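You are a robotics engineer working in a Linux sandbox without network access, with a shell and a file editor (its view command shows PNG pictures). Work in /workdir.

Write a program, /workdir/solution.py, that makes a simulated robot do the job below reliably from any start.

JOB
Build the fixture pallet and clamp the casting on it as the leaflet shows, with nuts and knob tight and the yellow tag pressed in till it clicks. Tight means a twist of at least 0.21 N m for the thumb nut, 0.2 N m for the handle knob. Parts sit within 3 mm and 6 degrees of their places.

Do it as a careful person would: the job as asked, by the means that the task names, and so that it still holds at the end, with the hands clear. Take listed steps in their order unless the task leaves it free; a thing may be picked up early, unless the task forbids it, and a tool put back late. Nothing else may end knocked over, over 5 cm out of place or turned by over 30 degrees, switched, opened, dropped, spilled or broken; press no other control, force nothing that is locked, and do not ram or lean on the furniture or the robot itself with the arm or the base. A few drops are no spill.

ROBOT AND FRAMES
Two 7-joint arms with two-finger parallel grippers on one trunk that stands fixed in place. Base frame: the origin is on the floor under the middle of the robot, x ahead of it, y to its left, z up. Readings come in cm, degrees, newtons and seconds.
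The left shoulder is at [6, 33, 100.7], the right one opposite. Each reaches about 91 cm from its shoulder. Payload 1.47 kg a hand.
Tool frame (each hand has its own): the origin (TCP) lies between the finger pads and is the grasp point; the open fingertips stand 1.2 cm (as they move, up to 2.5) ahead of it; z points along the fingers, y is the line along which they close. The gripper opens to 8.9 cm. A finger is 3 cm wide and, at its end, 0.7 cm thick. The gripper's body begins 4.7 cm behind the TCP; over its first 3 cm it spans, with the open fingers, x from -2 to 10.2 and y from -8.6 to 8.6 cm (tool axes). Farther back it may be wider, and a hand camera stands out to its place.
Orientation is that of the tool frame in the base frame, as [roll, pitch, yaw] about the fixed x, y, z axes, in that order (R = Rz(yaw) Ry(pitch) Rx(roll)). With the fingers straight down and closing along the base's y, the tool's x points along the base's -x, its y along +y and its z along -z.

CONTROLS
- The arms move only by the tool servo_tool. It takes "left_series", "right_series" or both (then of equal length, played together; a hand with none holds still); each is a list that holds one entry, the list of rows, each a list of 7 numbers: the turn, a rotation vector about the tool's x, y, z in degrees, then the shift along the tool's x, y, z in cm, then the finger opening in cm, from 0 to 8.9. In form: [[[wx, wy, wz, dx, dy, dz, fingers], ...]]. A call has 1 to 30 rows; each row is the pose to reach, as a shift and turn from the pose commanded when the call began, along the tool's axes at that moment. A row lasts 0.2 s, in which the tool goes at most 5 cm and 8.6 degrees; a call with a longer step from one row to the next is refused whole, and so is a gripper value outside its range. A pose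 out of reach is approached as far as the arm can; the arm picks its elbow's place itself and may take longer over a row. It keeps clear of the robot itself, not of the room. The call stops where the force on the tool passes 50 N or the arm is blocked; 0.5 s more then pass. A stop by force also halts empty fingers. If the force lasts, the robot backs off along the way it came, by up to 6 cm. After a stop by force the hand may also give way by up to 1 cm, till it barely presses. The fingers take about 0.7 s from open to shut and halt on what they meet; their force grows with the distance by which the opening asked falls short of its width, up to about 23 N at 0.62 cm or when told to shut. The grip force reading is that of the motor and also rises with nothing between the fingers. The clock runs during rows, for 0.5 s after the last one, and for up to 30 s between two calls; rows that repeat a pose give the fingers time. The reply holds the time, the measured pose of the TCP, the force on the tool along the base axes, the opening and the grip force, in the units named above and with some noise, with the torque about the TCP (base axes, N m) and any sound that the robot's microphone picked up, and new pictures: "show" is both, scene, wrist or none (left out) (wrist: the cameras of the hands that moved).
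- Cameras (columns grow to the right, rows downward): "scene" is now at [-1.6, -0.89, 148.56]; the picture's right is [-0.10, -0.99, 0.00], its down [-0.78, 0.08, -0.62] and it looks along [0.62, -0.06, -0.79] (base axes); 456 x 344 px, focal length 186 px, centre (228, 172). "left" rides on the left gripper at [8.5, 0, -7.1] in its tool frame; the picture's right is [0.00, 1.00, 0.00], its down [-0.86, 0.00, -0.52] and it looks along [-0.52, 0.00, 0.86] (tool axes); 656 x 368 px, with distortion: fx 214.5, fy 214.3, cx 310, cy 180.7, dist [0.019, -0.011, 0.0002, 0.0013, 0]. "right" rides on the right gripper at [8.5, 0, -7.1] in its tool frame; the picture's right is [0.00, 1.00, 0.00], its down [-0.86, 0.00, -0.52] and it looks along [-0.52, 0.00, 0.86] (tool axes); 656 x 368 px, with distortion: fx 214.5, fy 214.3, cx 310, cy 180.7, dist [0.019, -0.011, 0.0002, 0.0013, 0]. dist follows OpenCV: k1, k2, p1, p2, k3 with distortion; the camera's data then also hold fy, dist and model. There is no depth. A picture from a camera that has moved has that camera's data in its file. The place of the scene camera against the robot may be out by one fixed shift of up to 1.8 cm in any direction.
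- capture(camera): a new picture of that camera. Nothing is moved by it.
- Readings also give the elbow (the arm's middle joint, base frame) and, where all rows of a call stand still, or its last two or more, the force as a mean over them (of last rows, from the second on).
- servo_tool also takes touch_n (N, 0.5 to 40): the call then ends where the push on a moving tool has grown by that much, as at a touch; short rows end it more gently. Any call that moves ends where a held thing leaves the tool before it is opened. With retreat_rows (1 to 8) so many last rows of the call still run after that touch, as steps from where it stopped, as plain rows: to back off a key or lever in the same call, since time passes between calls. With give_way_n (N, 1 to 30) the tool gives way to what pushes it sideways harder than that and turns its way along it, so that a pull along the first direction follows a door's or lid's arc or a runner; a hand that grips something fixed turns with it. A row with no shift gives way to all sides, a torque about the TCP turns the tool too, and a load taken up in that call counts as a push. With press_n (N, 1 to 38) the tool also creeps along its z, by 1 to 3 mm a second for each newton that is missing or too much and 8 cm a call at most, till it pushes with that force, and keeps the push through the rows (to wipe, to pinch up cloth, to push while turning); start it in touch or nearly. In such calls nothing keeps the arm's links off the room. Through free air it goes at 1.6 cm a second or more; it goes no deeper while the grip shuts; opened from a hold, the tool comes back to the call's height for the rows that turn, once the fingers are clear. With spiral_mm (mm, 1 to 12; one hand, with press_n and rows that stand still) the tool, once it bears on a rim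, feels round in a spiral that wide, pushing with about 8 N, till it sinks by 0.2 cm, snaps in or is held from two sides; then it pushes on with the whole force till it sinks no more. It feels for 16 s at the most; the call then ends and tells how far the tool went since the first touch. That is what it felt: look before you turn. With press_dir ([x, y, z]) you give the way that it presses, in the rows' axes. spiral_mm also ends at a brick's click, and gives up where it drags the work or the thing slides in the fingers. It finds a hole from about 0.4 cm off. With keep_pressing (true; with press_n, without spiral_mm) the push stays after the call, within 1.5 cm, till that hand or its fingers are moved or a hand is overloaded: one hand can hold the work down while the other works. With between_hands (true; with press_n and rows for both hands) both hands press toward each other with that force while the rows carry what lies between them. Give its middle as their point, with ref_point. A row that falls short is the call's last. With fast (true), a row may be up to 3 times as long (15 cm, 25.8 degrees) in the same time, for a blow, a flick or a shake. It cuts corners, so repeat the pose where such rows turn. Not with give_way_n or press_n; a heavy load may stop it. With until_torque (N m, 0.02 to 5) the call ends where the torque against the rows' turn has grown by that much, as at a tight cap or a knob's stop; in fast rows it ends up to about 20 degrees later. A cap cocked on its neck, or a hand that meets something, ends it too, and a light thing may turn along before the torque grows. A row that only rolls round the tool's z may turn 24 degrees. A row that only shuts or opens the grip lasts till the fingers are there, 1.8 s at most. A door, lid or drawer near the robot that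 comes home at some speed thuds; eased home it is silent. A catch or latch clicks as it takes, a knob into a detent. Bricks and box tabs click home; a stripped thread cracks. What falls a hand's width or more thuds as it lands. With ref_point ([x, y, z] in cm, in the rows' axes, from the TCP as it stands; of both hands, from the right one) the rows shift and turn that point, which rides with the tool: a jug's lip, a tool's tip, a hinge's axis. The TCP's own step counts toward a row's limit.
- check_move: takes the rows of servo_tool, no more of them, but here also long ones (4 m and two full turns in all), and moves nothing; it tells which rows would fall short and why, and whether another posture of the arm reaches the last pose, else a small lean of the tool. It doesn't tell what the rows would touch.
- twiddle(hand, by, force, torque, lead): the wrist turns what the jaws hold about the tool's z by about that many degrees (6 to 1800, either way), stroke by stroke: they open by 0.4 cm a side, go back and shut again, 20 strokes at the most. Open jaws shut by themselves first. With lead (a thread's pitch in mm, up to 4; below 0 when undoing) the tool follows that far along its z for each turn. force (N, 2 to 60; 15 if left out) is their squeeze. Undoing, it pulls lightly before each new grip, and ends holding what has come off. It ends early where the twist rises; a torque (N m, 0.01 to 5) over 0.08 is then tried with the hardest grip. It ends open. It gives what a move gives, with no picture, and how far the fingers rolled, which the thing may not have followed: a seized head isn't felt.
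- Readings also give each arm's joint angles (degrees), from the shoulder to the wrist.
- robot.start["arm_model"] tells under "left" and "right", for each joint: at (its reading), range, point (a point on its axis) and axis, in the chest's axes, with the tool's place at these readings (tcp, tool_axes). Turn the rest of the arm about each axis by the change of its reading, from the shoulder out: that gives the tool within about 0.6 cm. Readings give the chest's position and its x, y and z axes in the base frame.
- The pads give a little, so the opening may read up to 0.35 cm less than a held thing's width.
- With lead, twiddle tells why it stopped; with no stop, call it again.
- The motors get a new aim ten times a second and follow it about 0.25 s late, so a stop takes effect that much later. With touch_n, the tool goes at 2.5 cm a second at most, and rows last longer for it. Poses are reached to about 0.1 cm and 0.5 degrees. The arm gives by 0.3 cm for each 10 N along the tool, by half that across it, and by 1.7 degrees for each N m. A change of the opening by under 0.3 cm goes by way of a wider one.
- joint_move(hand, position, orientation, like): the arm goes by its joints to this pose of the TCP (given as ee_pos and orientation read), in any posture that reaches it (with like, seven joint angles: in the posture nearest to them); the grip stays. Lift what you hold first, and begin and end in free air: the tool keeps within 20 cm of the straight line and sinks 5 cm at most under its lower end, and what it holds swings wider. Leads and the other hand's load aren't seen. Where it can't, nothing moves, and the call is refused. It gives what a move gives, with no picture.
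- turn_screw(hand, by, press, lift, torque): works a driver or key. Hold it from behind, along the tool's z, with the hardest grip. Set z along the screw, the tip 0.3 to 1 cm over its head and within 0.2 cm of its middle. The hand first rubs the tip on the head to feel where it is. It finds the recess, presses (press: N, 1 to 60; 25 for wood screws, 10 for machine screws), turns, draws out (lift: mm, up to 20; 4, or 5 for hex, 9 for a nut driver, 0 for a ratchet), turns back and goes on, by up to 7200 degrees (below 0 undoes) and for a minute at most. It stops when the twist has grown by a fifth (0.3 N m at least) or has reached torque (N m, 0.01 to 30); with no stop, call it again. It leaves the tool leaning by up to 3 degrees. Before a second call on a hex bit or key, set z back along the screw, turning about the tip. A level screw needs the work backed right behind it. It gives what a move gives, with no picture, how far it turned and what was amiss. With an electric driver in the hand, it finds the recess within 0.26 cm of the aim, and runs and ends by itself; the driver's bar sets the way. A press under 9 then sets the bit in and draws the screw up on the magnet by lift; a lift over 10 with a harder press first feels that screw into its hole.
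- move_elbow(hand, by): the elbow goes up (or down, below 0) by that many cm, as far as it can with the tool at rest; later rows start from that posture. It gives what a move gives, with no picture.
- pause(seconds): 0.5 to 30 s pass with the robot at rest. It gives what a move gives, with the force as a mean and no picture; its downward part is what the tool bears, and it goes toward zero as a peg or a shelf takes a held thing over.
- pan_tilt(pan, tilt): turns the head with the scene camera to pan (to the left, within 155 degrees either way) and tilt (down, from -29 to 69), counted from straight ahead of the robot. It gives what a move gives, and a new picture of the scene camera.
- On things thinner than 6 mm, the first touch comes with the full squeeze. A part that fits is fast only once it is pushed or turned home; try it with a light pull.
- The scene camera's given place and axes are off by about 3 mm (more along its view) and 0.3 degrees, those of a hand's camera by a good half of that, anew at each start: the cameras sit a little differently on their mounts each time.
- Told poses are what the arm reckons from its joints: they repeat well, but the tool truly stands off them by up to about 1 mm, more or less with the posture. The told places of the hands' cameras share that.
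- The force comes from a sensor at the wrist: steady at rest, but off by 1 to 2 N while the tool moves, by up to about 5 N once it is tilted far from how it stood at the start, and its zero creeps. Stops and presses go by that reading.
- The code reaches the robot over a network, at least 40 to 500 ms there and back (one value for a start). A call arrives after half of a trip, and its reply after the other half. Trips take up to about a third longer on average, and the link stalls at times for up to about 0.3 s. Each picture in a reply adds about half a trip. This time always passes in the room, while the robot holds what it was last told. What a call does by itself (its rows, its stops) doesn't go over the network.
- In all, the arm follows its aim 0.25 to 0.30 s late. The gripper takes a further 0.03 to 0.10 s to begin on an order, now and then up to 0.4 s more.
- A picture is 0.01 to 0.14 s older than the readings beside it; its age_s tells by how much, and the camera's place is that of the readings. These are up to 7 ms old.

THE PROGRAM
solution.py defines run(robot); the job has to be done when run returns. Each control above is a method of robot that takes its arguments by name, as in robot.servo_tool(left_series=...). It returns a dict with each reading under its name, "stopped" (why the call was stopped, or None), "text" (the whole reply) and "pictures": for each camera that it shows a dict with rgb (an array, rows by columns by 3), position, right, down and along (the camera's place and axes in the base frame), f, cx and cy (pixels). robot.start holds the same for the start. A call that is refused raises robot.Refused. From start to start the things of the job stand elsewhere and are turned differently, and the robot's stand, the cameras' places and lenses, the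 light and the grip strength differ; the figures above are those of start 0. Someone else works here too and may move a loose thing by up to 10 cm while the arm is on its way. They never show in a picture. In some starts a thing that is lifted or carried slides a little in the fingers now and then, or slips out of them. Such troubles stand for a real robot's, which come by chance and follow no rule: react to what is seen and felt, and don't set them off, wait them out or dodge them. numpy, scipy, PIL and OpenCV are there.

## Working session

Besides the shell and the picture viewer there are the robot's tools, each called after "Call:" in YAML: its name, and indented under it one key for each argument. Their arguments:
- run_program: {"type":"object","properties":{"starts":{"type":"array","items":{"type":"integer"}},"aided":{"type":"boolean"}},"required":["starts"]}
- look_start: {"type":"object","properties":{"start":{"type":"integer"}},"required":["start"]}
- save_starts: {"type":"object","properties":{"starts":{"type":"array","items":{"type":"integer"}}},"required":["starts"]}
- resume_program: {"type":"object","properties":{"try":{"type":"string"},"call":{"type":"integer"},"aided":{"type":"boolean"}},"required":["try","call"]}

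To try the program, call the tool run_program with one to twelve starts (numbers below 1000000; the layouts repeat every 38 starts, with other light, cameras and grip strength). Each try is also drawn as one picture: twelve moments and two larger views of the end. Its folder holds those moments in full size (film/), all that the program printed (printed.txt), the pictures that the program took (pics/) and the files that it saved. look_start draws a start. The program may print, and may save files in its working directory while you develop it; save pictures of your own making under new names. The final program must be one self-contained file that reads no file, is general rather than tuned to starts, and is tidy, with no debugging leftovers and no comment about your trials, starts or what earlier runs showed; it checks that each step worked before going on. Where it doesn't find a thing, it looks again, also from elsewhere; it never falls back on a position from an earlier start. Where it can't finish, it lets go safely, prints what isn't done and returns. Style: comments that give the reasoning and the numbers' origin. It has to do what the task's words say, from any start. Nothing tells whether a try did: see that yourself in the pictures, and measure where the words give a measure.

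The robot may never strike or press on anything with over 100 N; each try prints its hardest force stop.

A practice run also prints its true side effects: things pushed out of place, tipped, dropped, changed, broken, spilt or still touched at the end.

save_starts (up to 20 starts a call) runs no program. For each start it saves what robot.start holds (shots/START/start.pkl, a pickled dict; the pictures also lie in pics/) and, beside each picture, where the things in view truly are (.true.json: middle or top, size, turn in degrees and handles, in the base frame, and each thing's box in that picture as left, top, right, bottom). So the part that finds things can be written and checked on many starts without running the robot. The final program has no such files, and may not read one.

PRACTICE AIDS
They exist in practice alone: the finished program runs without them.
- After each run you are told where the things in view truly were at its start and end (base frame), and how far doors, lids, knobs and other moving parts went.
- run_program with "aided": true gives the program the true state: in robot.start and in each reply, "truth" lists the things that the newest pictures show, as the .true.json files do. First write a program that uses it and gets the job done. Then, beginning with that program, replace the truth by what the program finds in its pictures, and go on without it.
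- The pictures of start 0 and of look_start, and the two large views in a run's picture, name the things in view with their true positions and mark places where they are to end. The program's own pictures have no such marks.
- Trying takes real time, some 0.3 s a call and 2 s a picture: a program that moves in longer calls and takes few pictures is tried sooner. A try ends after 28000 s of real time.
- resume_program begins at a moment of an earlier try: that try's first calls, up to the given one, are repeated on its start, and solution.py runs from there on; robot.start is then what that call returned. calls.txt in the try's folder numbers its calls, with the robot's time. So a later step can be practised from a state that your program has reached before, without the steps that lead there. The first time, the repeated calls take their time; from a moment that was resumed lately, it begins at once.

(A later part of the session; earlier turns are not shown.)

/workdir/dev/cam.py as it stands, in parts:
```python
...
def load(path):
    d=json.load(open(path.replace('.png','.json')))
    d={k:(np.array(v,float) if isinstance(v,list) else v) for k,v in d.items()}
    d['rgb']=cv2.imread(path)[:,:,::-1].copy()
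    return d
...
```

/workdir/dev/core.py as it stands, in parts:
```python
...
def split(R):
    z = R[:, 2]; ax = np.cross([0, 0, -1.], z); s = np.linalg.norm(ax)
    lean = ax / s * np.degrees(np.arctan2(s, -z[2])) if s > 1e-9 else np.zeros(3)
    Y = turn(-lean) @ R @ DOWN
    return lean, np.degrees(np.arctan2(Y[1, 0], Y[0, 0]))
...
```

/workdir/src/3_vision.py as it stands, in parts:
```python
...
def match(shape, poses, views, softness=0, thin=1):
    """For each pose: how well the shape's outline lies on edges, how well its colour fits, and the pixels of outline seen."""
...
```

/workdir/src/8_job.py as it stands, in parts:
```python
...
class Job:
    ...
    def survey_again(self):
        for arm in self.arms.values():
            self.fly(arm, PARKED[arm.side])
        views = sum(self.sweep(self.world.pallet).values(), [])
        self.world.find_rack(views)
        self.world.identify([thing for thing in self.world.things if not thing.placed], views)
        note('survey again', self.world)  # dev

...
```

```bash
cd /workdir; cat > dev/n.sh <<'EOF'
#!/bin/bash
# n.sh run from to [pattern to drop]: notes of steps from..to
awk -v a="=== step $2 " -v b="=== step $(($3+1)) " 'index($0,a){p=1} index($0,b){p=0} p' /workdir/runs/$1/notes.txt | grep -v "^    <" | grep -v "${4:-stroke\|bush}" | sed 's/ cpu[0-9]*//; s/z\[-*0\. *-*0\. *1\.\] //; s/final //; s/-0\. /0 /g; s/0\. /0 /g; s/  */ /g; s/rest post/post/; s/thumb nut/nut/; s/clamp //; s/insert peck/peck/' | cut -c1-165
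EOF
chmod +x dev/n.sh; dev/n.sh 013_start12 13 21 | awk '!/plan/ || !s[$4 $5 $6 $11 $12]++'; grep "stroke" runs/013_start12/notes.txt | head -9 | cut -c1-150
```

```text
[461 944s] === step 13 casting real 1519
[461 944s] plan <casting [66.67 45.52 75.7 ] yaw 3 m1.01> left cost 1.2 True lean 0->0 w 1.6 hold [0 9.55 1.75] goal [58.03 6.04 84.4 ]
[463 954s] snap60 casting look 1.03 was 1.01 [-0.02 0.02 0 ]
[463 954s] plan <casting [66.65 45.54 75.7 ] yaw 3 m1.01> left cost 1.1 True lean 0->0 w 1.6 hold [0 9.55 1.75] goal [58.03 6.04 84.4 ]
[466 960s] gripped 1.48 [-0.07 0 -0.04]
[468 968s] snap61 casting casting 0.85 [0.27 0.28 0.84] [-6.29 0.18 -1.28]
[470 971s] snap62 casting casting 0.94 [ 0.02 0 -0.01] [ 0.18 -0.05 1.41]
[474 978s] peck [0 0.] left 0.04 of 2.95 [ 0.05 0 ] [ 0.2 0 -3.3]
[477 983s] snap63 casting seated 1.00 [ 0.05 -0.02 -0.01] 0.2
[477 983s] fitted casting 0.04 -0.01
[477 983s] === step 14 finger real 1556
[477 983s] plan <finger [37.37 -7.82 74.5 ] yaw 118 m0.68> left cost 1.6 True lean 0->0 w 1.8 hold [0 0 2.2] goal [66.67 12.91 86.6 ]
[478 987s] snap64 finger look 0.69 was 0.68 [ 0.03 -0.08 0 ]
[479 992s] second look <finger [37.39 -7.83 74.5 ] yaw 118 m0.69>
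[479 992s] snap65 finger second 0.69
[479 992s] snap66 finger second 0.69
[479 992s] plan <finger [37.39 -7.83 74.5 ] yaw 118 m0.69> left cost 1.7 True lean 0->0 w 1.8 hold [0 0 2.2] goal [66.67 12.91 86.6 ]
[480 998s] snap67 finger look 0.71 was 0.69 [-0.01 -0.02 0 ]
[480 998s] plan <finger [37.38 -7.86 74.5 ] yaw 118 m0.69> left cost 1.3 True lean 0->0 w 1.8 hold [0 0 2.2] goal [66.67 12.91 86.6 ]
[484 1005s] gripped 1.8 [-0.04 -0.04 -0.02]
[484 1005s] snap68 finger hold 0.16 [0 0 0.] 0.16 0.18 [ 0.05 0 0 ] 0.0 0.29 [0.1 0 0.45] 14.1
[486 1012s] snap69 finger hold 0.15 [0 0 0.] 0.15 0.14 [ 0 0 -0.04] 0.0 0.18 [ 0.22 0 -0.27] -0.5
[489 1017s] peck [0 0.] left 0.05 of 2.65 [0 0.01] [ 0.2 -0.4 1.6]
[492 1021s] snap70 finger seated 0.50 [-0.08 -0.05 -0.06] 0.5
[492 1021s] fitted finger 0.05 -0.06
[492 1021s] === step 15 finger real 1598
[492 1021s] plan <finger [ 52.55 -11.74 76.1 ] yaw -113 m0.76> left cost 1.7 True lean 0->0 w 1.8 hold [ 0 0 2.2] goal [49.39 -0.82 86.6 ]
[493 1027s] snap71 finger look 0.82 was 0.76 [-0.01 -0.03 0 ]
[494 1033s] second look <finger [ 52.55 -11.75 76.1 ] yaw -114 m0.77>
[494 1033s] snap72 finger second 0.77
[494 1033s] snap73 finger second 0.77
[494 1033s] plan <finger [ 52.55 -11.75 76.1 ] yaw -114 m0.77> left cost 1.6 True lean 0->0 w 1.8 hold [ 0 0 2.2] goal [49.39 -0.82 86.6 ]
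[495 1040s] snap74 finger look 0.81 was 0.77 [-0.01 0.02 0 ]
[495 1040s] plan <finger [ 52.54 -11.74 76.1 ] yaw -113 m0.77> left cost 1.2 True lean 0->0 w 1.8 hold [ 0 0 2.2] goal [49.39 -0.82 86.6 ]
[499 1046s] gripped 1.8 [-0.02 0.05 -0.03]
[499 1046s] snap75 finger hold 0.52 [0 0 0.] 0.52 0.53 [-0.01 0 0 ] 0.0 0.58 [0.03 0 0.01] 3.3
[501 1054s] snap76 finger hold 0.41 [ 0 0 -0.11] 0.3 0.41 [ 0 0 -0.11] 0.0 0.48 [ 0.07 0 -0.2 ] 1.4
[503 1058s] peck [0 0.] left -0.07 of 2.65 [0 -0.05] [0 0.1 1.9]
[506 1062s] snap77 finger seated 0.60 [ 0 -0.02 -0.19] 0.6
[506 1062s] fitted finger -0.07 -0.19
[506 1062s] === step 16 washer real 1654
[506 1062s] plan <washer [ 42.5 -26.94 76.65] yaw 0 m0.93> left cost 2.2 True lean 15->15 w 2.3 hold [0 0 2.19] goal [67.53 13.59 87.7 ]
[507 1066s] snap78 washer look 0.80 was 0.93 [ 0.09 -0.03 0 ]
[507 1066s] plan <washer [ 42.59 -26.97 76.65] yaw 0 m0.93> left cost 1.9 True lean 15->15 w 2.3 hold [0 0 2.19] goal [67.53 13.59 87.7 ]
[511 1072s] gripped 2.21 [-0.08 -0.08 0.06]
[511 1072s] snap79 washer hold 0.70 [0 0 0.] 0.7 0.73 [ 0.04 0 0 ] 0.0 0.73 [ 0.16 0 -0.08] -1.1
[513 1078s] snap80 washer hold 0.71 [ 0 0 0.1] 0.31 0.71 [ 0 0 0.1] 0.0 0.72 [0.15 0 0 ] 0.3
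[515 1082s] peck [0 0.] left -0.04 of 1.65 [-0.01 0 ] [ 0.6 0.1 -0.2]
[518 1086s] snap81 washer seated 0.67 [ 0.09 -0.02 -0.03] 0.0
[518 1086s] fitted washer -0.04 -0.03
[518 1086s] === step 17 washer real 1690
[518 1086s] plan <washer [ 42.49 -33.94 76.65] yaw 0 m0.93> right cost 1.7 True lean 15->15 w 2.3 hold [1. 0 1.99] goal [48.53 -1.5 87.7 ]
[520 1094s] snap82 washer look 0.85 was 0.93 [ 0.03 -0.05 0 ]
[520 1094s] plan <washer [ 42.52 -33.99 76.65] yaw 0 m0.93> right cost 1.6 True lean 15->15 w 2.3 hold [1. 0 1.99] goal [48.53 -1.5 87.7 ]
[524 1100s] gripped 2.28 [-0.01 -0.05 -0.04]
[524 1100s] snap83 washer hold 0.62 [0 0 0.] 0.62 0.66 [0.04 0 0 ] 0.0 0.7 [ 0.3 0 -0.16] -3.2
[526 1106s] snap84 washer hold 0.96 [0 0 0.03] 0.89 0.96 [0 0 0.03] 0.0 0.99 [ 0.1 0 -0.04] 0.2
[529 1111s] peck [0 0.] left 0.94 of 1.65 [-0.06 0.01] [ 0.4 1.1 -0.4]
[532 1115s] peck [0.07 0.04] left 1.03 of 1.65 [ 0.05 -0.01] [ 0.3 1.2 -0.2]
[535 1119s] peck [0 0.08] left 0.99 of 1.65 [ 0.04 -0.04] [ 0 1.1 -0.5]
[537 1122s] peck [-0.07 0.04] left -0.06 of 1.65 [-0.03 -0.04] [ 0.4 1.4 -0.6]
[540 1126s] snap85 washer seated 0.69 [-0.12 -0.06 -0.07] 0.0
[540 1126s] fitted washer -0.06 -0.07
[540 1126s] === step 18 nut real 1766
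[540 1126s] plan <nut [67.14 -8.55 75.2 ] z[-0.03 0.71 0.7 ] yaw 3 m0.57 lean> right cost 8.2 False lean 30->15 w 2.75 hold [-1.29 0 2.05] goal [ 41.94 -21.57 76.98]
[541 1132s] snap86 nut look 0.58 was 0.57 [ 0 -0.02 -0.12]
[543 1139s] second look <nut [67.14 -8.56 75.18] z[0.01 0.73 0.68] yaw -117 m0.46 lean>
[543 1139s] snap87 nut second 0.46
[543 1139s] snap88 nut second 0.46
[543 1139s] plan <nut [67.14 -8.56 75.18] z[0.01 0.73 0.68] yaw -117 m0.46 lean> right cost 7.8 False lean 28->15 w 2.75 hold [-0.79 0 1.85] goal [ 41.94 -21.57 76.9
[545 1148s] snap89 nut look 0.59 was 0.46 [-0.06 -0.05 -0.15]
[549 1156s] gripped 2.68 [ 0.02 -0.03 -0.05]
[549 1156s] snap90 nut hold 0.49 [0 0 0.] 0.49 0.52 [ 0.06 0 -0.12] 0.1 0.52 [ 0.06 0 -0.12] 0.2
[551 1162s] snap91 nut hold 0.63 [0 0 0.05] 0.48 0.63 [0 0 0.05] 0.0 0.64 [ 0.08 0 -0.01] 2.1
[557 1172s] plan <nut [ 41.98 -21.57 76.98] z[0.71 0.71 0 ] yaw -164 m0.46> left cost 4.3 True lean 30->60 w 2.75 hold [-0.76 0 2.32] goal [67.53 13.59 88.4 ]
[559 1181s] snap92 nut look 0.52 was 0.46 [-0.06 -0.07 -0.17]
[560 1184s] second look <nut [ 42. -21.61 76.84] z[0.69 0.73 0 ] yaw 47 m0.50>
[560 1184s] snap93 nut second 0.50
[560 1184s] snap94 nut second 0.50
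[560 1184s] plan <nut [ 42. -21.61 76.84] z[0.69 0.73 0 ] yaw 47 m0.50> left cost 4.5 True lean 30->60 w 2.75 hold [-0.76 0 2.32] goal [67.53 13.59 88.4 ]
[561 1190s] snap95 nut look 0.56 was 0.50 [0 -0.01 0 ]
[561 1190s] plan <nut [ 41.99 -21.63 76.84] z[0.69 0.73 0 ] yaw 47 m0.50> left cost 4.2 True lean 30->60 w 2.75 hold [-0.76 0 2.32] goal [67.53 13.59 88.4 ]
[565 1197s] gripped 2.71 [ 0.06 0.04 -0.05]
[565 1197s] snap96 nut hold 0.57 [0.12 0 0 ] 0.51 0.57 [0.12 0 0 ] 0.0 0.63 [ 0.22 0 -0.15] 10.8
[567 1204s] snap97 nut hold 0.53 [0 0 0.26] 0.4 0.53 [0 0 0.26] 0.0 0.53 [-0.23 0 -0.11] 11.2
[570 1208s] peck [0 0.] left 0.88 of 1.15 [0.01 0.03] [ 0.2 -0.1 0.9]
[574 1214s] thread turned 60 push 1.7 then 0.9 pull -1.6 [ 0.04 -0.02 0.84 0 ]
[580 1224s] thread turned 60 push 3.0 then 1.6 pull -3.5 [ 0 0 0.85 0 ]
[582 1226s] screwing left 300 0.00 0.85
[623 1310s] slow +11 True [ 0.6 -0.2 0.2] [ 0.07 0.04 -0.22] 
[624 1312s] slow +3 True [ 0.7 -0.4 0.2] [ 0.06 0.02 -0.25] 
[627 1316s] snap98 nut seated 0.60 [0.12 0.12 0.04] 0.0
[627 1316s] fitted nut 0.88 0.04
[627 1316s] === step 19 nut real 2292
[627 1316s] plan <nut [62.33 -8.41 75.24] z[0.35 0.94 0 ] yaw 70 m0.40> right cost 9.9 False lean 47->45 w 2.75 hold [-1.21 0 1.76] goal [ 49.34 -20.07 76.98]
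[629 1325s] snap99 nut look 0.36 was 0.40 [-0.06 0.02 0 ]
[630 1331s] second look <nut [62.27 -8.32 75.37] z[0.35 0.94 0.03] yaw 70 m0.45 lean>
[630 1331s] snap100 nut second 0.45
[630 1331s] snap101 nut second 0.45
[630 1331s] plan <nut [62.27 -8.32 75.37] z[0.35 0.94 0.03] yaw 70 m0.45 lean> right cost 7.6 False lean 32->30 w 2.75 hold [1.26 0 1.42] goal [ 49.34 -20.07 76.98]
[631 1336s] snap102 nut look 0.48 was 0.45 [ 0.04 0.15 -0.12]
[635 1348s] gripped 2.76 [-0.02 0.02 0.04]
[635 1348s] snap103 nut hold 0.15 [0 0 0.] 0.15 0.11 [ 0.59 0 0.1 ] 0.8 0.16 [0.4 0 0.29] -12.6
[637 1355s] snap104 nut hold 0.44 [0 0 0.12] 0.21 0.44 [0 0 0.12] 0.0 0.53 [-0.15 0 0.17] 4.3
[643 1364s] plan <nut [ 49.4 -20.01 76.98] z[-0.71 0.71 0 ] yaw 135 m0.45> right cost 2.9 True lean 60->30 w 2.75 hold [-0.35 0 2.23] goal [48.53 -1.5 88.4 ]
[644 1368s] snap105 nut look 0.35 was 0.45 [-0.05 -0.29 -0.14]
[645 1372s] second look <nut [ 49.36 -20.3 77.04] z[-0.68 0.73 -0.06] yaw -48 m0.39 lean>
[645 1372s] snap106 nut second 0.39
[645 1372s] snap107 nut second 0.39
[645 1372s] plan <nut [ 49.36 -20.3 77.04] z[-0.68 0.73 -0.06] yaw -48 m0.39 lean> right cost 5.1 False lean 4->0 w 2.75 hold [0.3 0 1.97] goal [ 49.35 -12.61 76.98]
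[648 1379s] gripped 2.71 [0 -0.02 -0.06]
[648 1379s] snap108 nut hold 0.41 [0 0 0.] 0.41 0.42 [-0.07 0 0.07] 0.4 0.37 [ 0.08 0 -0.09] 2.1
[651 1388s] snap109 nut hold 0.29 [0 0 0.] 0.29 0.31 [ 0 0 -0.06] 0.0 0.36 [ 0.33 0 -0.42] 3.1
[657 1398s] plan <nut [ 49.35 -12.56 76.98] z[ 0.71 -0.71 0 ] yaw -45 m0.39> right cost 2.8 True lean 60->30 w 2.75 hold [-0.35 0 2.23] goal [48.53 -1.5 88.4 ]
[658 1401s] snap110 nut look 0.35 was 0.39 [-0.5 -0.52 -0.14]
[659 1405s] second look <nut [ 48.79 -13.18 77.01] z[ 0.75 -0.66 -0.03] yaw 52 m0.44 lean>
[659 1405s] snap111 nut second 0.44
[659 1405s] snap112 nut second 0.44
[659 1405s] plan <nut [ 48.79 -13.18 77.01] z[ 0.75 -0.66 -0.03] yaw 52 m0.44 lean> right cost 5.0 False lean 1->0 w 2.75 hold [0.3 0 1.97] goal [ 49.35 -12.61 76.98
[663 1413s] gripped 2.81 [-0.07 -0.04 0.03]
[663 1413s] snap113 nut hold 0.24 [ 0.16 0 -0.17] 0.15 0.24 [ 0.16 0 -0.17] 7.1 0.25 [ 0.32 0 -0.37] 7.8
[665 1418s] snap114 nut hold 0.38 [0 0 0.] 0.38 0.4 [ 0 0 0.03] 0.0 0.4 [-0.02 0 0.05] -0.4
[670 1426s] plan <nut [ 49.32 -12.59 76.98] z[ 0.71 -0.71 0 ] yaw -45 m0.44> right cost 2.8 True lean 60->30 w 2.75 hold [-0.35 0 2.23] goal [48.53 -1.5 88.4 ]
[671 1429s] snap115 nut look 0.34 was 0.44 [ 0.36 0.35 -0.14]
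[672 1433s] second look <nut [ 49.65 -12.29 76.99] z[ 0.71 -0.71 -0.02] yaw 135 m0.44 lean>
[672 1433s] snap116 nut second 0.44
[672 1433s] snap117 nut second 0.44
[672 1433s] plan <nut [ 49.65 -12.29 76.99] z[ 0.71 -0.71 -0.02] yaw 135 m0.44 lean> right cost 5.0 False lean 1->0 w 2.75 hold [0.3 0 1.97] goal [ 49.35 -12.61 76.9
[676 1441s] gripped 2.68 [-0.01 -0.02 0 ]
[676 1441s] snap118 nut hold 0.31 [ 0.19 0 -0.28] 0.27 0.31 [ 0.19 0 -0.28] 6.7 0.31 [ 0.17 0 -0.26] 6.7
[678 1446s] snap119 nut hold 0.41 [0 0 0.05] 0.37 0.41 [0 0 0.05] 0.0 0.41 [ 0.12 0 -0.05] 0.0
[683 1454s] plan <nut [ 49.34 -12.56 76.98] z[ 0.71 -0.71 0 ] yaw -45 m0.44> right cost 2.8 True lean 60->30 w 2.75 hold [-0.35 0 2.23] goal [48.53 -1.5 88.4 ]
[684 1458s] snap120 nut look 0.33 was 0.44 [ 0.08 0.18 -0.14]
[685 1461s] second look <nut [ 49.35 -12.44 77.03] z[ 0.72 -0.7 -0.05] yaw 136 m0.44 lean>
[685 1461s] snap121 nut second 0.44
[685 1461s] snap122 nut second 0.44
[685 1461s] plan <nut [ 49.35 -12.44 77.03] z[ 0.72 -0.7 -0.05] yaw 136 m0.44 lean> right cost 5.0 False lean 3->0 w 2.75 hold [0.3 0 1.97] goal [ 49.35 -12.61 76.98
[689 1469s] gripped 2.71 [-0.09 0 0.07]
[689 1469s] snap123 nut hold 0.28 [ 0.05 0 -0.15] 0.16 0.28 [ 0.05 0 -0.15] -4.2 0.28 [-0.02 0 -0.08] -4.0
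[691 1474s] snap124 nut hold 0.24 [0 0 0.] 0.24 0.25 [0 0 0.03] 0.0 0.33 [-0.35 0 0.45] -7.0
[696 1482s] MISHAP the nut does not come to lie well
[700 1486s] plan <nut [ 49.41 -12.63 76.98] z[ 0.71 -0.71 0 ] yaw -45 m0.44> right cost 2.7 True lean 60->30 w 2.75 hold [-0.35 0 2.23] goal [48.53 -1.5 88.4 ]
[701 1489s] snap125 nut look 0.34 was 0.44 [ 0.03 0.26 -0.14]
[702 1492s] second look <nut [ 49.4 -12.43 77.01] z[ 0.71 -0.7 -0.03] yaw 135 m0.42 lean>
[702 1492s] snap126 nut second 0.42
[702 1492s] snap127 nut second 0.42
[702 1492s] plan <nut [ 49.4 -12.43 77.01] z[ 0.71 -0.7 -0.03] yaw 135 m0.42 lean> right cost 5.0 False lean 2->0 w 2.75 hold [0.3 0 1.97] goal [ 49.35 -12.61 76.98]
[706 1500s] gripped 2.68 [ 0.07 0 0 ]
[706 1500s] snap128 nut hold 0.27 [0 0 0.] 0.27 0.28 [ 0.11 0 -0.1 ] -1.4 0.28 [ 0.17 0 -0.15] -2.1
[708 1505s] snap129 nut hold 0.26 [0 0 0.] 0.26 0.29 [0 0 0.07] 0.0 0.37 [ 0.23 0 -0.22] 6.8
[714 1514s] plan <nut [ 49.38 -12.67 76.98] z[ 0.71 -0.71 0 ] yaw -45 m0.42> right cost 2.8 True lean 60->30 w 2.75 hold [-0.35 0 2.23] goal [48.53 -1.5 88.4 ]
[715 1517s] snap130 nut look 0.34 was 0.42 [ 0.19 0.1 -0.14]
[716 1521s] second look <nut [ 49.52 -12.62 77.02] z[ 0.71 -0.71 -0.04] yaw 135 m0.43 lean>
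[716 1521s] snap131 nut second 0.43
[716 1521s] snap132 nut second 0.43
[716 1521s] plan <nut [ 49.52 -12.62 77.02] z[ 0.71 -0.71 -0.04] yaw 135 m0.43 lean> right cost 5.0 False lean 2->0 w 2.75 hold [0.3 0 1.97] goal [ 49.35 -12.61 76.9
[720 1530s] gripped 2.68 [-0.02 0.08 -0.04]
[720 1530s] snap133 nut hold 0.29 [ 0.18 0 -0.28] 0.15 0.29 [ 0.18 0 -0.28] -5.4 0.28 [ 0.15 0 -0.44] 5.5
[722 1534s] snap134 nut hold 0.31 [0 0 0.] 0.31 0.31 [0 0 -0.01] 0.0 0.38 [-0.04 0 -0.14] 12.4
[727 1542s] plan <nut [ 49.39 -12.57 76.98] z[ 0.71 -0.71 0 ] yaw -45 m0.43> right cost 2.7 True lean 60->30 w 2.75 hold [-0.35 0 2.23] goal [48.53 -1.5 88.4 ]
[728 1546s] snap135 nut look 0.33 was 0.43 [-0.15 0.32 -0.14]
[729 1549s] second look <nut [ 49.22 -12.28 77. ] z[ 0.71 -0.7 -0.03] yaw 135 m0.43 lean>
[729 1549s] snap136 nut second 0.43
[729 1549s] snap137 nut second 0.43
[729 1549s] plan <nut [ 49.22 -12.28 77. ] z[ 0.71 -0.7 -0.03] yaw 135 m0.43 lean> right cost 5.0 False lean 2->0 w 2.75 hold [0.3 0 1.97] goal [ 49.35 -12.61 76.98]
[733 1557s] gripped 2.68 [-0.02 -0.03 -0.05]
[733 1557s] snap138 nut hold 0.32 [ 0.05 0 -0.1 ] 0.27 0.32 [ 0.05 0 -0.1 ] 6.1 0.32 [ 0.07 0 -0.12] 6.1
[735 1562s] snap139 nut hold 0.35 [0 0 0.] 0.35 0.36 [ 0 0 0.01] 0.0 0.36 [ 0.11 0 -0.09] 0.8
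[742 1575s] snap140 nut look 0.39 was 0.43 [ 0.18 0.04 -0.14]
[743 1579s] second look <nut [ 49.54 -12.59 77.03] z[ 0.71 -0.7 -0.05] yaw 136 m0.43 lean>
[743 1579s] snap141 nut second 0.43
[743 1579s] snap142 nut second 0.43
[743 1579s] plan <nut [ 49.54 -12.59 77.03] z[ 0.71 -0.7 -0.05] yaw 136 m0.43 lean> right cost 5.0 False lean 3->0 w 2.75 hold [0.3 0 1.97] goal [ 49.35 -12.61 76.98
[747 1587s] gripped 2.71 [ 0.08 0.04 -0.05]
[747 1587s] snap143 nut hold 0.20 [ 0.16 0 -0.34] 0.15 0.2 [ 0.16 0 -0.34] 3.6 0.23 [ 0.41 0 -0.7 ] 7.7
[749 1592s] snap144 nut hold 0.31 [0 0 0.] 0.31 0.32 [0 0 0.01] 0.0 0.34 [ 0.25 0 -0.09] -7.5
[754 1600s] plan <nut [ 49.42 -12.54 76.98] z[ 0.71 -0.71 0 ] yaw -45 m0.43> right cost 2.8 True lean 60->30 w 2.75 hold [-0.35 0 2.23] goal [48.53 -1.5 88.4 ]
[755 1604s] snap145 nut look 0.35 was 0.43 [-0.33 -0.22 -0.14]
[756 1607s] second look <nut [ 49.05 -12.8 77.02] z[ 0.71 -0.7 -0.04] yaw 136 m0.43 lean>
[756 1607s] snap146 nut second 0.43
[756 1607s] snap147 nut second 0.43
[756 1607s] plan <nut [ 49.05 -12.8 77.02] z[ 0.71 -0.7 -0.04] yaw 136 m0.43 lean> right cost 5.0 False lean 3->0 w 2.75 hold [0.3 0 1.97] goal [ 49.35 -12.61 76.98]
[760 1615s] gripped 2.76 [ 0.04 -0.05 -0.01]
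[760 1615s] snap148 nut hold 0.29 [ 0.23 0 -0.12] 0.22 0.29 [ 0.23 0 -0.12] -5.3 0.27 [ 0.34 0 -0.44] 7.2
[762 1620s] snap149 nut hold 0.30 [0 0 0.] 0.3 0.31 [0 0 0.05] 0.0 0.34 [ 0.04 0 -0.2 ] 12.4
[768 1629s] MISHAP the nut does not come to lie well
[772 1634s] plan <nut [ 49.45 -12.64 76.98] z[ 0.71 -0.71 0 ] yaw -45 m0.43> right cost 2.7 True lean 60->30 w 2.75 hold [-0.35 0 2.23] goal [48.53 -1.5 88.4 ]
[773 1637s] snap150 nut look 0.31 was 0.43 [ 1.19 1.58 -0.14]
[774 1640s] second look <nut [ 50.7 -11.01 77.02] z[ 0.7 -0.71 -0.03] yaw 134 m0.44 lean>
[774 1640s] snap151 nut second 0.44
[774 1640s] snap152 nut second 0.44
[774 1640s] plan <nut [ 50.7 -11.01 77.02] z[ 0.7 -0.71 -0.03] yaw 134 m0.44 lean> right cost 5.3 False lean 17->15 w 2.75 hold [0.29 0 1.85] goal [ 49.35 -12.61 76.
[778 1649s] gripped 2.68 [ 0.02 -0.02 0.02]
[778 1649s] snap153 nut hold 0.18 [0 0 0.] 0.18 0.21 [ 0.04 0 -0.11] -0.8 0.21 [ 0.09 0 -0.18] -1.2
[780 1654s] snap154 nut hold 0.32 [0 0 0.] 0.32 0.32 [0 0 0.01] 0.0 0.37 [ 0.14 0 -0.17] -1.4
[787 1666s] snap155 nut look 0.36 was 0.44 [ 0.19 0.09 -0.14]
[788 1670s] second look <nut [ 49.49 -12.6 77.01] z[ 0.7 -0.71 -0.04] yaw 135 m0.43 lean>
[788 1670s] snap156 nut second 0.43
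[788 1670s] snap157 nut second 0.43
[788 1670s] plan <nut [ 49.49 -12.6 77.01] z[ 0.7 -0.71 -0.04] yaw 135 m0.43 lean> right cost 5.0 False lean 2->0 w 2.75 hold [0.3 0 1.97] goal [ 49.35 -12.61 76.98]
[792 1678s] gripped 2.68 [ 0 -0.01 0.04]
[792 1678s] snap158 nut hold 0.31 [ 0.29 0 -0.21] 0.25 0.31 [ 0.29 0 -0.21] -5.0 0.31 [ 0.36 0 -0.28] -4.9
[794 1682s] snap159 nut hold 0.30 [0 0 0.] 0.3 0.33 [0 0 0.06] 0.0 0.38 [-0.01 0 -0.1 ] 11.6
[799 1690s] plan <nut [ 49.36 -12.56 76.98] z[ 0.71 -0.71 0 ] yaw -45 m0.43> right cost 2.7 True lean 60->30 w 2.75 hold [-0.35 0 2.23] goal [48.53 -1.5 88.4 ]
[800 1693s] snap160 nut look 0.35 was 0.43 [-0.15 0.34 -0.14]
[801 1697s] second look <nut [ 49.21 -12.25 77.03] z[ 0.71 -0.71 -0.04] yaw 135 m0.42 lean>
[801 1697s] snap161 nut second 0.42
[801 1697s] snap162 nut second 0.42
[801 1697s] plan <nut [ 49.21 -12.25 77.03] z[ 0.71 -0.71 -0.04] yaw 135 m0.42 lean> right cost 5.0 False lean 3->0 w 2.75 hold [0.3 0 1.97] goal [ 49.35 -12.61 76.9
[805 1706s] gripped 2.71 [-0.05 -0.03 -0.09]
[805 1706s] snap163 nut hold 0.25 [ 0.04 0 -0.19] 0.15 0.25 [ 0.04 0 -0.19] 6.3 0.25 [ 0.06 0 -0.21] 6.4
[807 1710s] snap164 nut hold 0.32 [0 0 0.] 0.32 0.35 [0 0 0.04] 0.0 0.36 [ 0.3 0 -0.23] 0.2
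[814 1724s] snap165 nut look 0.38 was 0.42 [ 0.18 -0.01 -0.14]
[815 1727s] second look <nut [ 49.57 -12.7 77.01] z[ 0.7 -0.71 -0.02] yaw 134 m0.43 lean>
[815 1727s] snap166 nut second 0.43
[815 1727s] snap167 nut second 0.43
[815 1727s] plan <nut [ 49.57 -12.7 77.01] z[ 0.7 -0.71 -0.02] yaw 134 m0.43 lean> right cost 5.0 False lean 1->0 w 2.75 hold [0.3 0 1.97] goal [ 49.35 -12.61 76.98]
[819 1736s] gripped 2.68 [-0.05 0.02 0.04]
[819 1736s] snap168 nut hold 0.27 [ 0.16 0 -0.3 ] 0.2 0.27 [ 0.16 0 -0.3 ] 6.1 0.28 [ 0.33 0 -0.49] 6.7
[821 1740s] snap169 nut hold 0.32 [0 0 0.] 0.32 0.36 [0 0 0.05] 0.0 0.37 [ 0.26 0 -0.17] 0.9
[826 1749s] plan <nut [ 49.37 -12.57 76.98] z[ 0.71 -0.71 0 ] yaw -45 m0.43> right cost 2.8 True lean 60->30 w 2.75 hold [-0.35 0 2.23] goal [48.53 -1.5 88.4 ]
[827 1753s] snap170 nut look 0.34 was 0.43 [ 0.08 0.18 -0.14]
[828 1756s] second look <nut [ 49.39 -12.47 77.02] z[ 0.7 -0.71 -0.04] yaw 135 m0.40 lean>
[828 1756s] snap171 nut second 0.40
[828 1756s] snap172 nut second 0.40
[828 1756s] plan <nut [ 49.39 -12.47 77.02] z[ 0.7 -0.71 -0.04] yaw 135 m0.40 lean> right cost 5.0 False lean 2->0 w 2.75 hold [0.3 0 1.97] goal [ 49.35 -12.61 76.98
[832 1764s] gripped 2.71 [-0.06 0.04 0.03]
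[832 1764s] snap173 nut hold 0.32 [ 0.22 0 -0.12] 0.27 0.32 [ 0.22 0 -0.12] -5.6 0.29 [ 0.23 0 -0.32] 5.5
[834 1769s] snap174 nut hold 0.30 [ 0 0 -0.08] 0.24 0.3 [ 0 0 -0.08] 0.0 0.35 [ 0.12 0 -0.44] 13.0
[840 1779s] MISHAP the nut does not come to lie well
[845 1786s] snap175 nut look 0.35 was 0.40 [-0.12 0.37 -0.14]
[846 1790s] second look <nut [ 49.24 -12.32 77.03] z[ 0.7 -0.71 -0.04] yaw 135 m0.43 lean>
[846 1790s] snap176 nut second 0.43
[846 1790s] snap177 nut second 0.43
[846 1790s] plan <nut [ 49.24 -12.32 77.03] z[ 0.7 -0.71 -0.04] yaw 135 m0.43 lean> right cost 5.0 False lean 3->0 w 2.75 hold [0.3 0 1.97] goal [ 49.35 -12.61 76.98
[850 1797s] gripped 2.68 [ 0.04 0.03 -0.04]
[850 1797s] snap178 nut hold 0.23 [0 0 0.] 0.23 0.27 [ 0.2 0 -0.2] -1.8 0.29 [ 0.21 0 -0.28] 7.5
[852 1802s] snap179 nut hold 0.27 [0 0 0.] 0.27 0.28 [0 0 0.03] 0.0 0.34 [ 0.53 0 -0.67] 8.2
[859 1815s] snap180 nut look 0.36 was 0.43 [ 0.17 0.02 -0.14]
[860 1818s] second look <nut [ 49.54 -12.63 76.99] z[ 0.7 -0.71 -0.02] yaw 135 m0.44 lean>
[860 1818s] snap181 nut second 0.44
[860 1818s] snap182 nut second 0.44
[860 1818s] plan <nut [ 49.54 -12.63 76.99] z[ 0.7 -0.71 -0.02] yaw 135 m0.44 lean> right cost 5.0 False lean 1->0 w 2.75 hold [0.3 0 1.97] goal [ 49.35 -12.61 76.98
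[863 1825s] gripped 2.71 [0 0.05 -0.04]
[863 1825s] snap183 nut hold 0.27 [0 0 0.] 0.27 0.31 [ 0.27 0 -0.22] -4.4 0.29 [-0.03 0 -0.05] 2.4
[865 1830s] snap184 nut hold 0.28 [0 0 0.] 0.28 0.3 [ 0 0 -0.04] 0.0 0.36 [ 0.27 0 -0.39] 7.5
[871 1839s] plan <nut [ 49.4 -12.58 76.98] z[ 0.71 -0.71 0 ] yaw -45 m0.44> right cost 2.8 True lean 60->30 w 2.75 hold [-0.35 0 2.23] goal [48.53 -1.5 88.4 ]
[872 1842s] snap185 nut look 0.36 was 0.44 [ 0.14 0.12 -0.14]
[873 1846s] second look <nut [ 49.56 -12.53 76.84] z[ 0.71 -0.71 0 ] yaw -45 m0.44>
[873 1846s] snap186 nut second 0.44
[873 1846s] snap187 nut second 0.44
[873 1846s] plan <nut [ 49.56 -12.53 76.84] z[ 0.71 -0.71 0 ] yaw -45 m0.44> right cost 2.8 True lean 60->30 w 2.75 hold [-0.35 0 2.23] goal [48.53 -1.5 88.4 ]
[874 1850s] snap188 nut look 0.33 was 0.44 [-0.05 0.03 0 ]
[874 1850s] plan <nut [ 49.51 -12.5 76.84] z[ 0.7 -0.72 0 ] yaw -46 m0.44> right cost 2.4 True lean 60->30 w 2.75 hold [-0.35 0 2.23] goal [48.53 -1.5 88.4 ]
[878 1856s] gripped 2.71 [ 0.01 -0.08 0.04]
[878 1856s] snap189 nut hold 0.26 [0 0 0.] 0.26 0.27 [ 0.01 0 0 ] 0.0 0.32 [-0.2 0 -0.12] 9.8
[880 1863s] snap190 nut hold 0.33 [0 0 0.04] 0.29 0.33 [0 0 0.04] 0.0 0.39 [-0.25 0 0.01] 10.6
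[883 1868s] peck [0 0.] left 0.74 of 1.15 [-0.02 -0.16] [ 0.5 -0.7 -1. ]
[887 1875s] thread turned 104 push 1.1 then -2.2 pull -8.1 [-0.16 -0.07 0.7 0 ]
[889 1877s] screwing right 300 0.00 0.70
[925 1956s] slow +24 True [ 0.5 3.4 -0.3] [-0.45 0.02 -0.16] 
[926 1957s] slow +2 True [ 0 2.8 -0.2] [-0.32 0.05 -0.31] 
[929 1961s] snap191 nut seated 0.59 [-0.11 -0.01 0 ] 0.0
[929 1961s] fitted nut 0.74 -0.00
[931 1968s] END real 3367.21
[324 634s cpu33]   stroke 0+300 False h 0.49 [-0.1  0.9 -0.7] [ 0.6  1.5 -0.5] [-0.1  -0.04 -0.05]
[329 646s cpu33]   stroke 300+300 False h 0.40 [ 0.3  1.4 -0.5] [ 0.6  1.5 -2.7] [-0.13 -0.02 -0.05]
[334 657s cpu33]   stroke 600+300 False h 0.31 [ 0.4  1.6 -0.3] [ 0.4  1.7 -0.5] [-0.2  -0.01  0.  ]
[339 667s cpu33]   stroke 900+300 False h 0.22 [ 0.   0.7 -0.1] [ 1.7  2.1 -0.3] [-0.17  0.05  0.01]
[344 678s cpu33]   stroke 1200+300 False h 0.13 [-0.1  1.4 -0.2] [ 0.4  2.  -0.3] [-0.21 -0.04 -0.05]
[349 690s cpu33]   stroke 1500+300 False h 0.03 [ 2.4  2.2 -0.6] [ 0.7  2.1 -2.6] [-0.13  0.02 -0.05]
[354 701s cpu33]   stroke 1800+168 True h 0.00 [-0.3  0.5 -0.1] [-0.8  1.8 -0.5] [-0.15  0.02 -0.26]
[396 792s cpu35]   stroke 0+300 False h 0.37 [-2.  -0.5  1.1] [-3.9 -2.3  0.4] [0.07 0.04 0.04]
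[401 803s cpu35]   stroke 300+300 False h 0.28 [-2.2 -0.7  1.1] [-4.4 -2.5  0.5] [0.08 0.06 0.01]
```

View /workdir/runs/013_start12/snaps0.jpg

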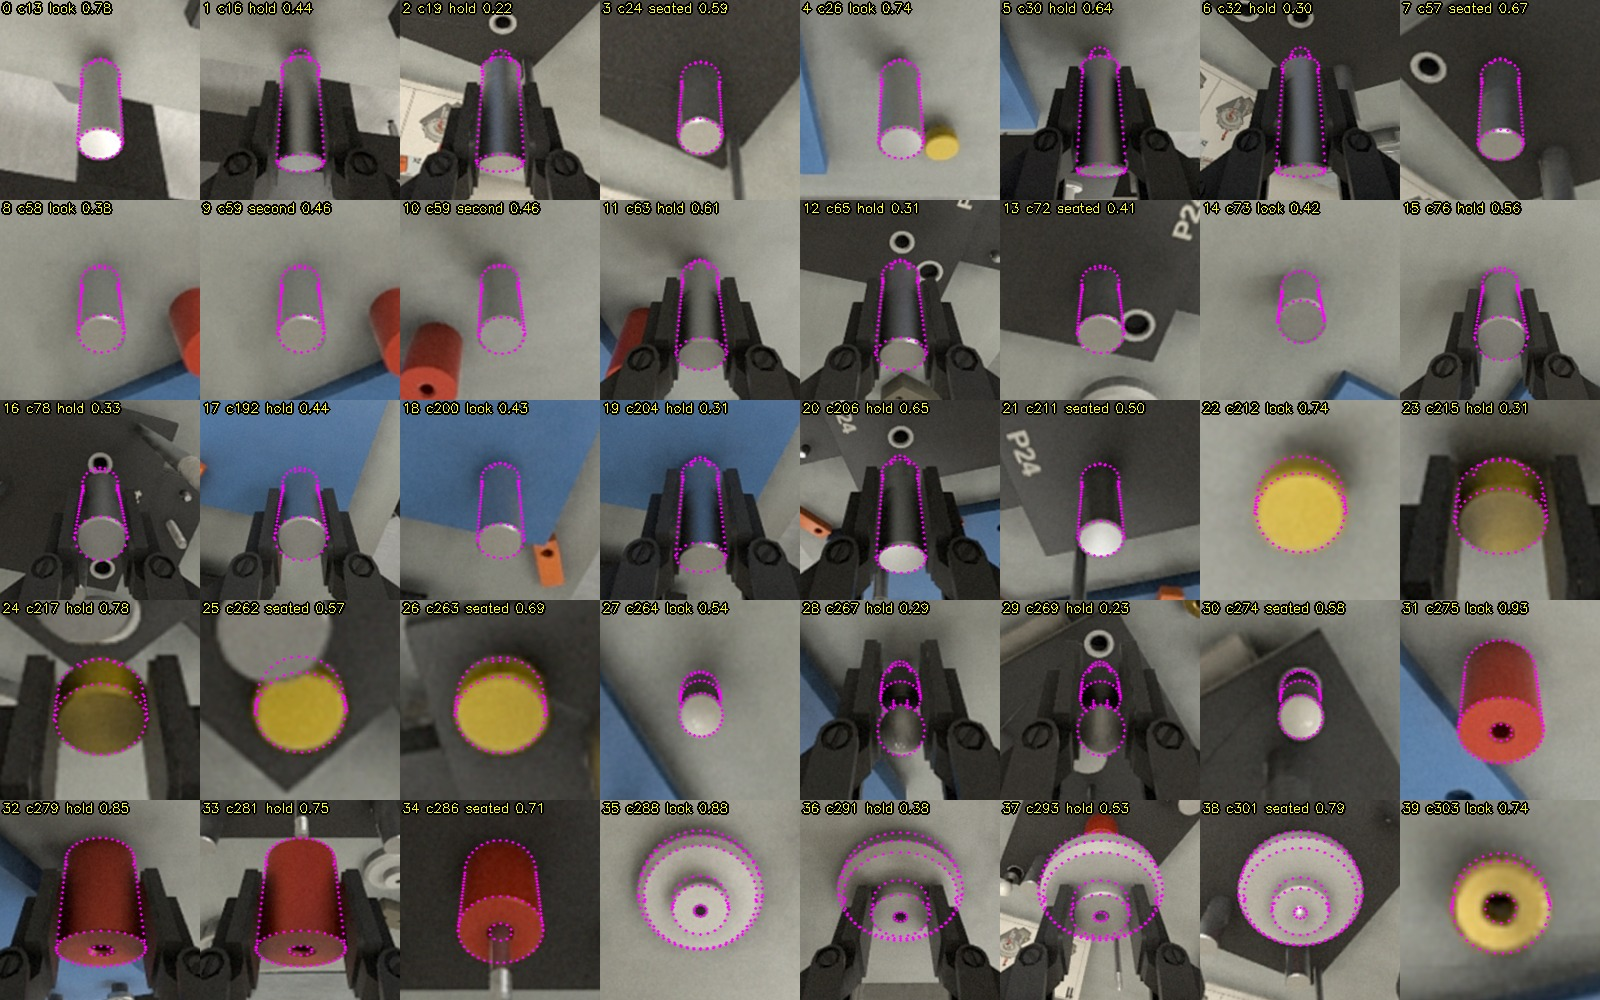

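```bash
cd /workdir; cat > dev/s.py <<'EOF'
"""compact summary of runs: s.py 013 [start]"""
import sys,glob,re
for d in sorted(glob.glob(f'/workdir/runs/{sys.argv[1]}_start{sys.argv[2] if len(sys.argv)>2 else "*"}')):
    print('##',d.split('/')[-1]); out=[];cur=None
    for l in open(d+'/notes.txt'):
        m=re.match(r'\[(\d+) (\d+)s cpu(\d+)\] +(.*)',l)
        if not m: continue
        n,t,_,x=m.groups(); t=int(t)
        if x.startswith('=== step') or x.startswith('END'):
            real=float(x.split()[-1])
            if cur: out.append(f"{cur['h']}@{cur['n']} {t-cur['t']}s/{real-cur['r']:.0f} "+re.sub(r'(p{4,})',lambda m:f'p*{len(m.group(1))} ',cur['e']))
            cur=dict(h=x.split()[2]+x.split()[-3][:4] if x[0]=='=' else '',t=t,n=n,e='',r=real)
        elif cur is None: continue
        elif x.startswith('gripped'): cur['e']+='G'
        elif x.startswith('insert'): cur['e']+='p'
        elif x.startswith('second look'): cur['e']+='2'
        elif x.startswith('thread'): cur['e']+='t'
        elif x.startswith('stroke'): cur['e']+='.'
        elif x.startswith('slide'): cur['e']+=' SLIDE '
        elif x.startswith('fitted'): cur['e']+=' ['+' '.join(x.split()[-2:])+']'
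        elif x.startswith(('MISHAP','CRASH','REFUSED','the tag','seek','survey again','notice')): cur['e']+=f' <{n}:{x[:48]}> '
    print(' | '.join(out))
EOF
python dev/s.py 013 | cut -c1-2500; grep -il "click" runs/013*/calls.log; grep -ih "sound\|click\|thud" runs/013*/calls.log | sed 's/.*j=\[[^]]*\]//' | sort | uniq -c | sort -rn | head; python -c "
import json;d=json.load(open('shots/4/pics/000_scene.true.json'));print(len(d), str(d)[:700])"
```

```text
## 013_start12
0post@11 50s/43 Gp [0.03 0.24] | 1post@24 62s/65 Gp*7  [0.12 0.04] | 2post@57 35s/33 2Gp [0.25 0.17] | 3post@72 212s/263 Gp*37  <188:MISHAP the rest post does not go in> Gp [-0.00 0.10] | 4tag@211 89s/146 Gp*14  <259:the tag did not click>  [0.15 0.09] | 5ball@263 28s/47 Gp [0.17 -0.20] | 6pill@274 28s/53 Gp [0.03 0.22] | 7spig@286 34s/67 Gp [0.22 0.14] | 8nut@301 132s/333 Gpt....... [0.53 0.06] | 9bloc@359 33s/54 Gp [-0.10 -0.24] | 10knob@373 121s/240 Gpt....... [0.47 0.03] | 11slee@429 42s/44 Gp [-0.02 -0.01] | 12slee@443 41s/58 Gp [0.10 -0.01] | 13cast@461 39s/37 Gp [0.04 -0.01] | 14fing@477 38s/42 2Gp [0.05 -0.06] | 15fing@492 41s/56 2Gp [-0.07 -0.19] | 16wash@506 24s/36 Gp [-0.04 -0.03] | 17wash@518 40s/76 Gp*4  [-0.06 -0.07] | 18nut@540 190s/526 2G2Gptt........ [0.88 0.04] | 19nut@627 652s/1075 2G2G2G2G2G <696:MISHAP the thumb nut does not come to lie well> 2G2G2G2G2G <768:MISHAP the thumb nut does not come to lie well> 2G2G2G2G2G <840:MISHAP the thumb nut does not come to lie well> 2G2G2Gpt....... [0.74 -0.00]
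## 013_start23
0post@12 53s/43 Gp [0.22 0.17] | 1post@27 34s/33 Gp [0.19 -0.06] | 2post@41 85s/82 2G2Gp [0.07 0.03] | 3post@71 85s/97 2G <83:MISHAP the right arm does not get there>  <88:seek <rest post [ 47.11 -19.23  76.55] z[ 0.05 -> 2Gp [-0.11 -0.17] | 4tag@103 73s/86 Gp*5  <133:the tag did not click>  [-0.03 0.06] | 5ball@138 25s/31 Gp [0.01 -0.29] | 6pill@149 38s/46 Gp [-0.01 0.05] | 7spig@163 217s/548 Gp*37  <279:MISHAP the locating spigot does not go in>  <284:MISHAP the left arm does not get there> Gpp [0.02 0.19] | 8nut@311 127s/298 Gppt....... [0.82 -0.06] | 9bloc@372 29s/33 Gp [-0.06 -0.28] | 10knob@384 126s/178 Gpt....... [0.65 0.08] | 11slee@442 41s/44 Gp [-0.01 -0.03] | 12slee@456 34s/54 Gp [-0.03 -0.13] | 13cast@468 31s/29 G <475:MISHAP the fingers did not close well on the cas> G <484:MISHAP the fingers did not close well on the cas>  <484:CRASH Traceback (most recent call last):> 
## 013_start4
0post@11 47s/42 Gp [0.29 0.15] | 1post@25 24s/23  <26:notice <tag [56.63 -1.16 74.85] z[0. 0. 1.] yaw > Gp [0.06 0.23] | 2post@37 54s/50 G <45:MISHAP the right hand was stopped on its way>  <50:seek <rest post [ 57.82 -37.72  77.3 ] z[0. 0. 1> Gp [0.02 0.13] | 3post@63 36s/34 Gp [0.03 0.01] | 4tag@77 153s/276 Gp*37  <184:MISHAP the tag does not go in>  <189:seek <tag [58.76 21.86 74.85] z[0. 0. 1.] yaw 0 >  <189:MISHAP there is no way to grip the tag>  <193:MISHAP there is no way to grip the tag>  <197:MISHAP there is no way to grip the tag>  <197:CRASH Traceback (most recent call last):> 
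## 013_start8
0post@11 275s/269 Gp*37  <131:MISHAP the rest post does not go in> Gp [0.02 0.15] | 1post@154 27s/27 Gp [0.06 0.17] | 2post@165 42s/50 Gpp [0.36 -0.01] | 3post@183 71s/90 2Gp*8  [-0.02 -0.05] | 4tag@218 40s/59 Gp <231:the tag did not click>  [-0.04 0.23] | 5ball@234 31s/42 Gp [0.04 -0.30] | 6pill@246 46s/88 2Gp [0.17 0.09] | 7spig@263 35s/57 Gp [0.07 0.21] | 8nut@275 144s/365 Gpt....... [0.71 0.03] | 9bloc@334 51s/88 Gp*4  [2.62 -0.19] | 10knob@357 363s/773 Gp*37  <477:MISHAP the handle knob does not go in> Gpt....... [0.69 0.06] | 11slee@547 42s/65 Gp [0.40 0.03] | 12slee@561 37s/45 Gp [-0.07 -0.01] | 13cast@574 41s/52 Gp [0.05 0.01] | 14fing@590 63s/83 2Gp [1.84 None] | 15fing@610 46s/75 Gp [1.85 None] | 16wash@627 42s/57 Gp [-0.10 -0.04] | 17wash@641 36s/52 Gp [-0.06 -0.66] | 18nut@655 236s/723 Gptttt <690:MISHAP the thumb nut does not take the thread> Gpt....... [0.81 0.07] | 19nut@760 143s/385 Gpt....... [0.76 0.06]
2 {'time_s': 0.0, 'things': [{'name': 'rest post', 'centre': [41.4, 9.0, 77.3], 'size': [2.3, 2.3, 6.6], 'yaw': -45.0, 'tilt': 0, 'foot_top_z': [74.0, 80.6], 'box': [220, 186, 225, 198]}, {'name': 'rest post', 'centre': [57.8, -37.4, 77.3], 'size': [2.3, 2.3, 6.6], 'yaw': 15.0, 'tilt': 0, 'foot_top_z': [74.0, 80.6], 'box': [329, 167, 339, 178]}, {'name': 'rest post', 'centre': [66.9, -1.2, 77.3], 'size': [2.3, 2.3, 6.6], 'yaw': -127.0, 'tilt': 0, 'foot_top_z': [74.0, 80.6], 'box': [249, 143, 255, 155]}, {'name': 'rest post', 'centre': [63.5, -29.0, 77.8], 'size': [2.3, 2.3, 6.6], 'yaw': -90.0, 'tilt': 0, 'foot_top_z': [74.5, 81.1], 'box': [309, 154, 317, 165]}, {'name': 'centre pillar', 'centr
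```

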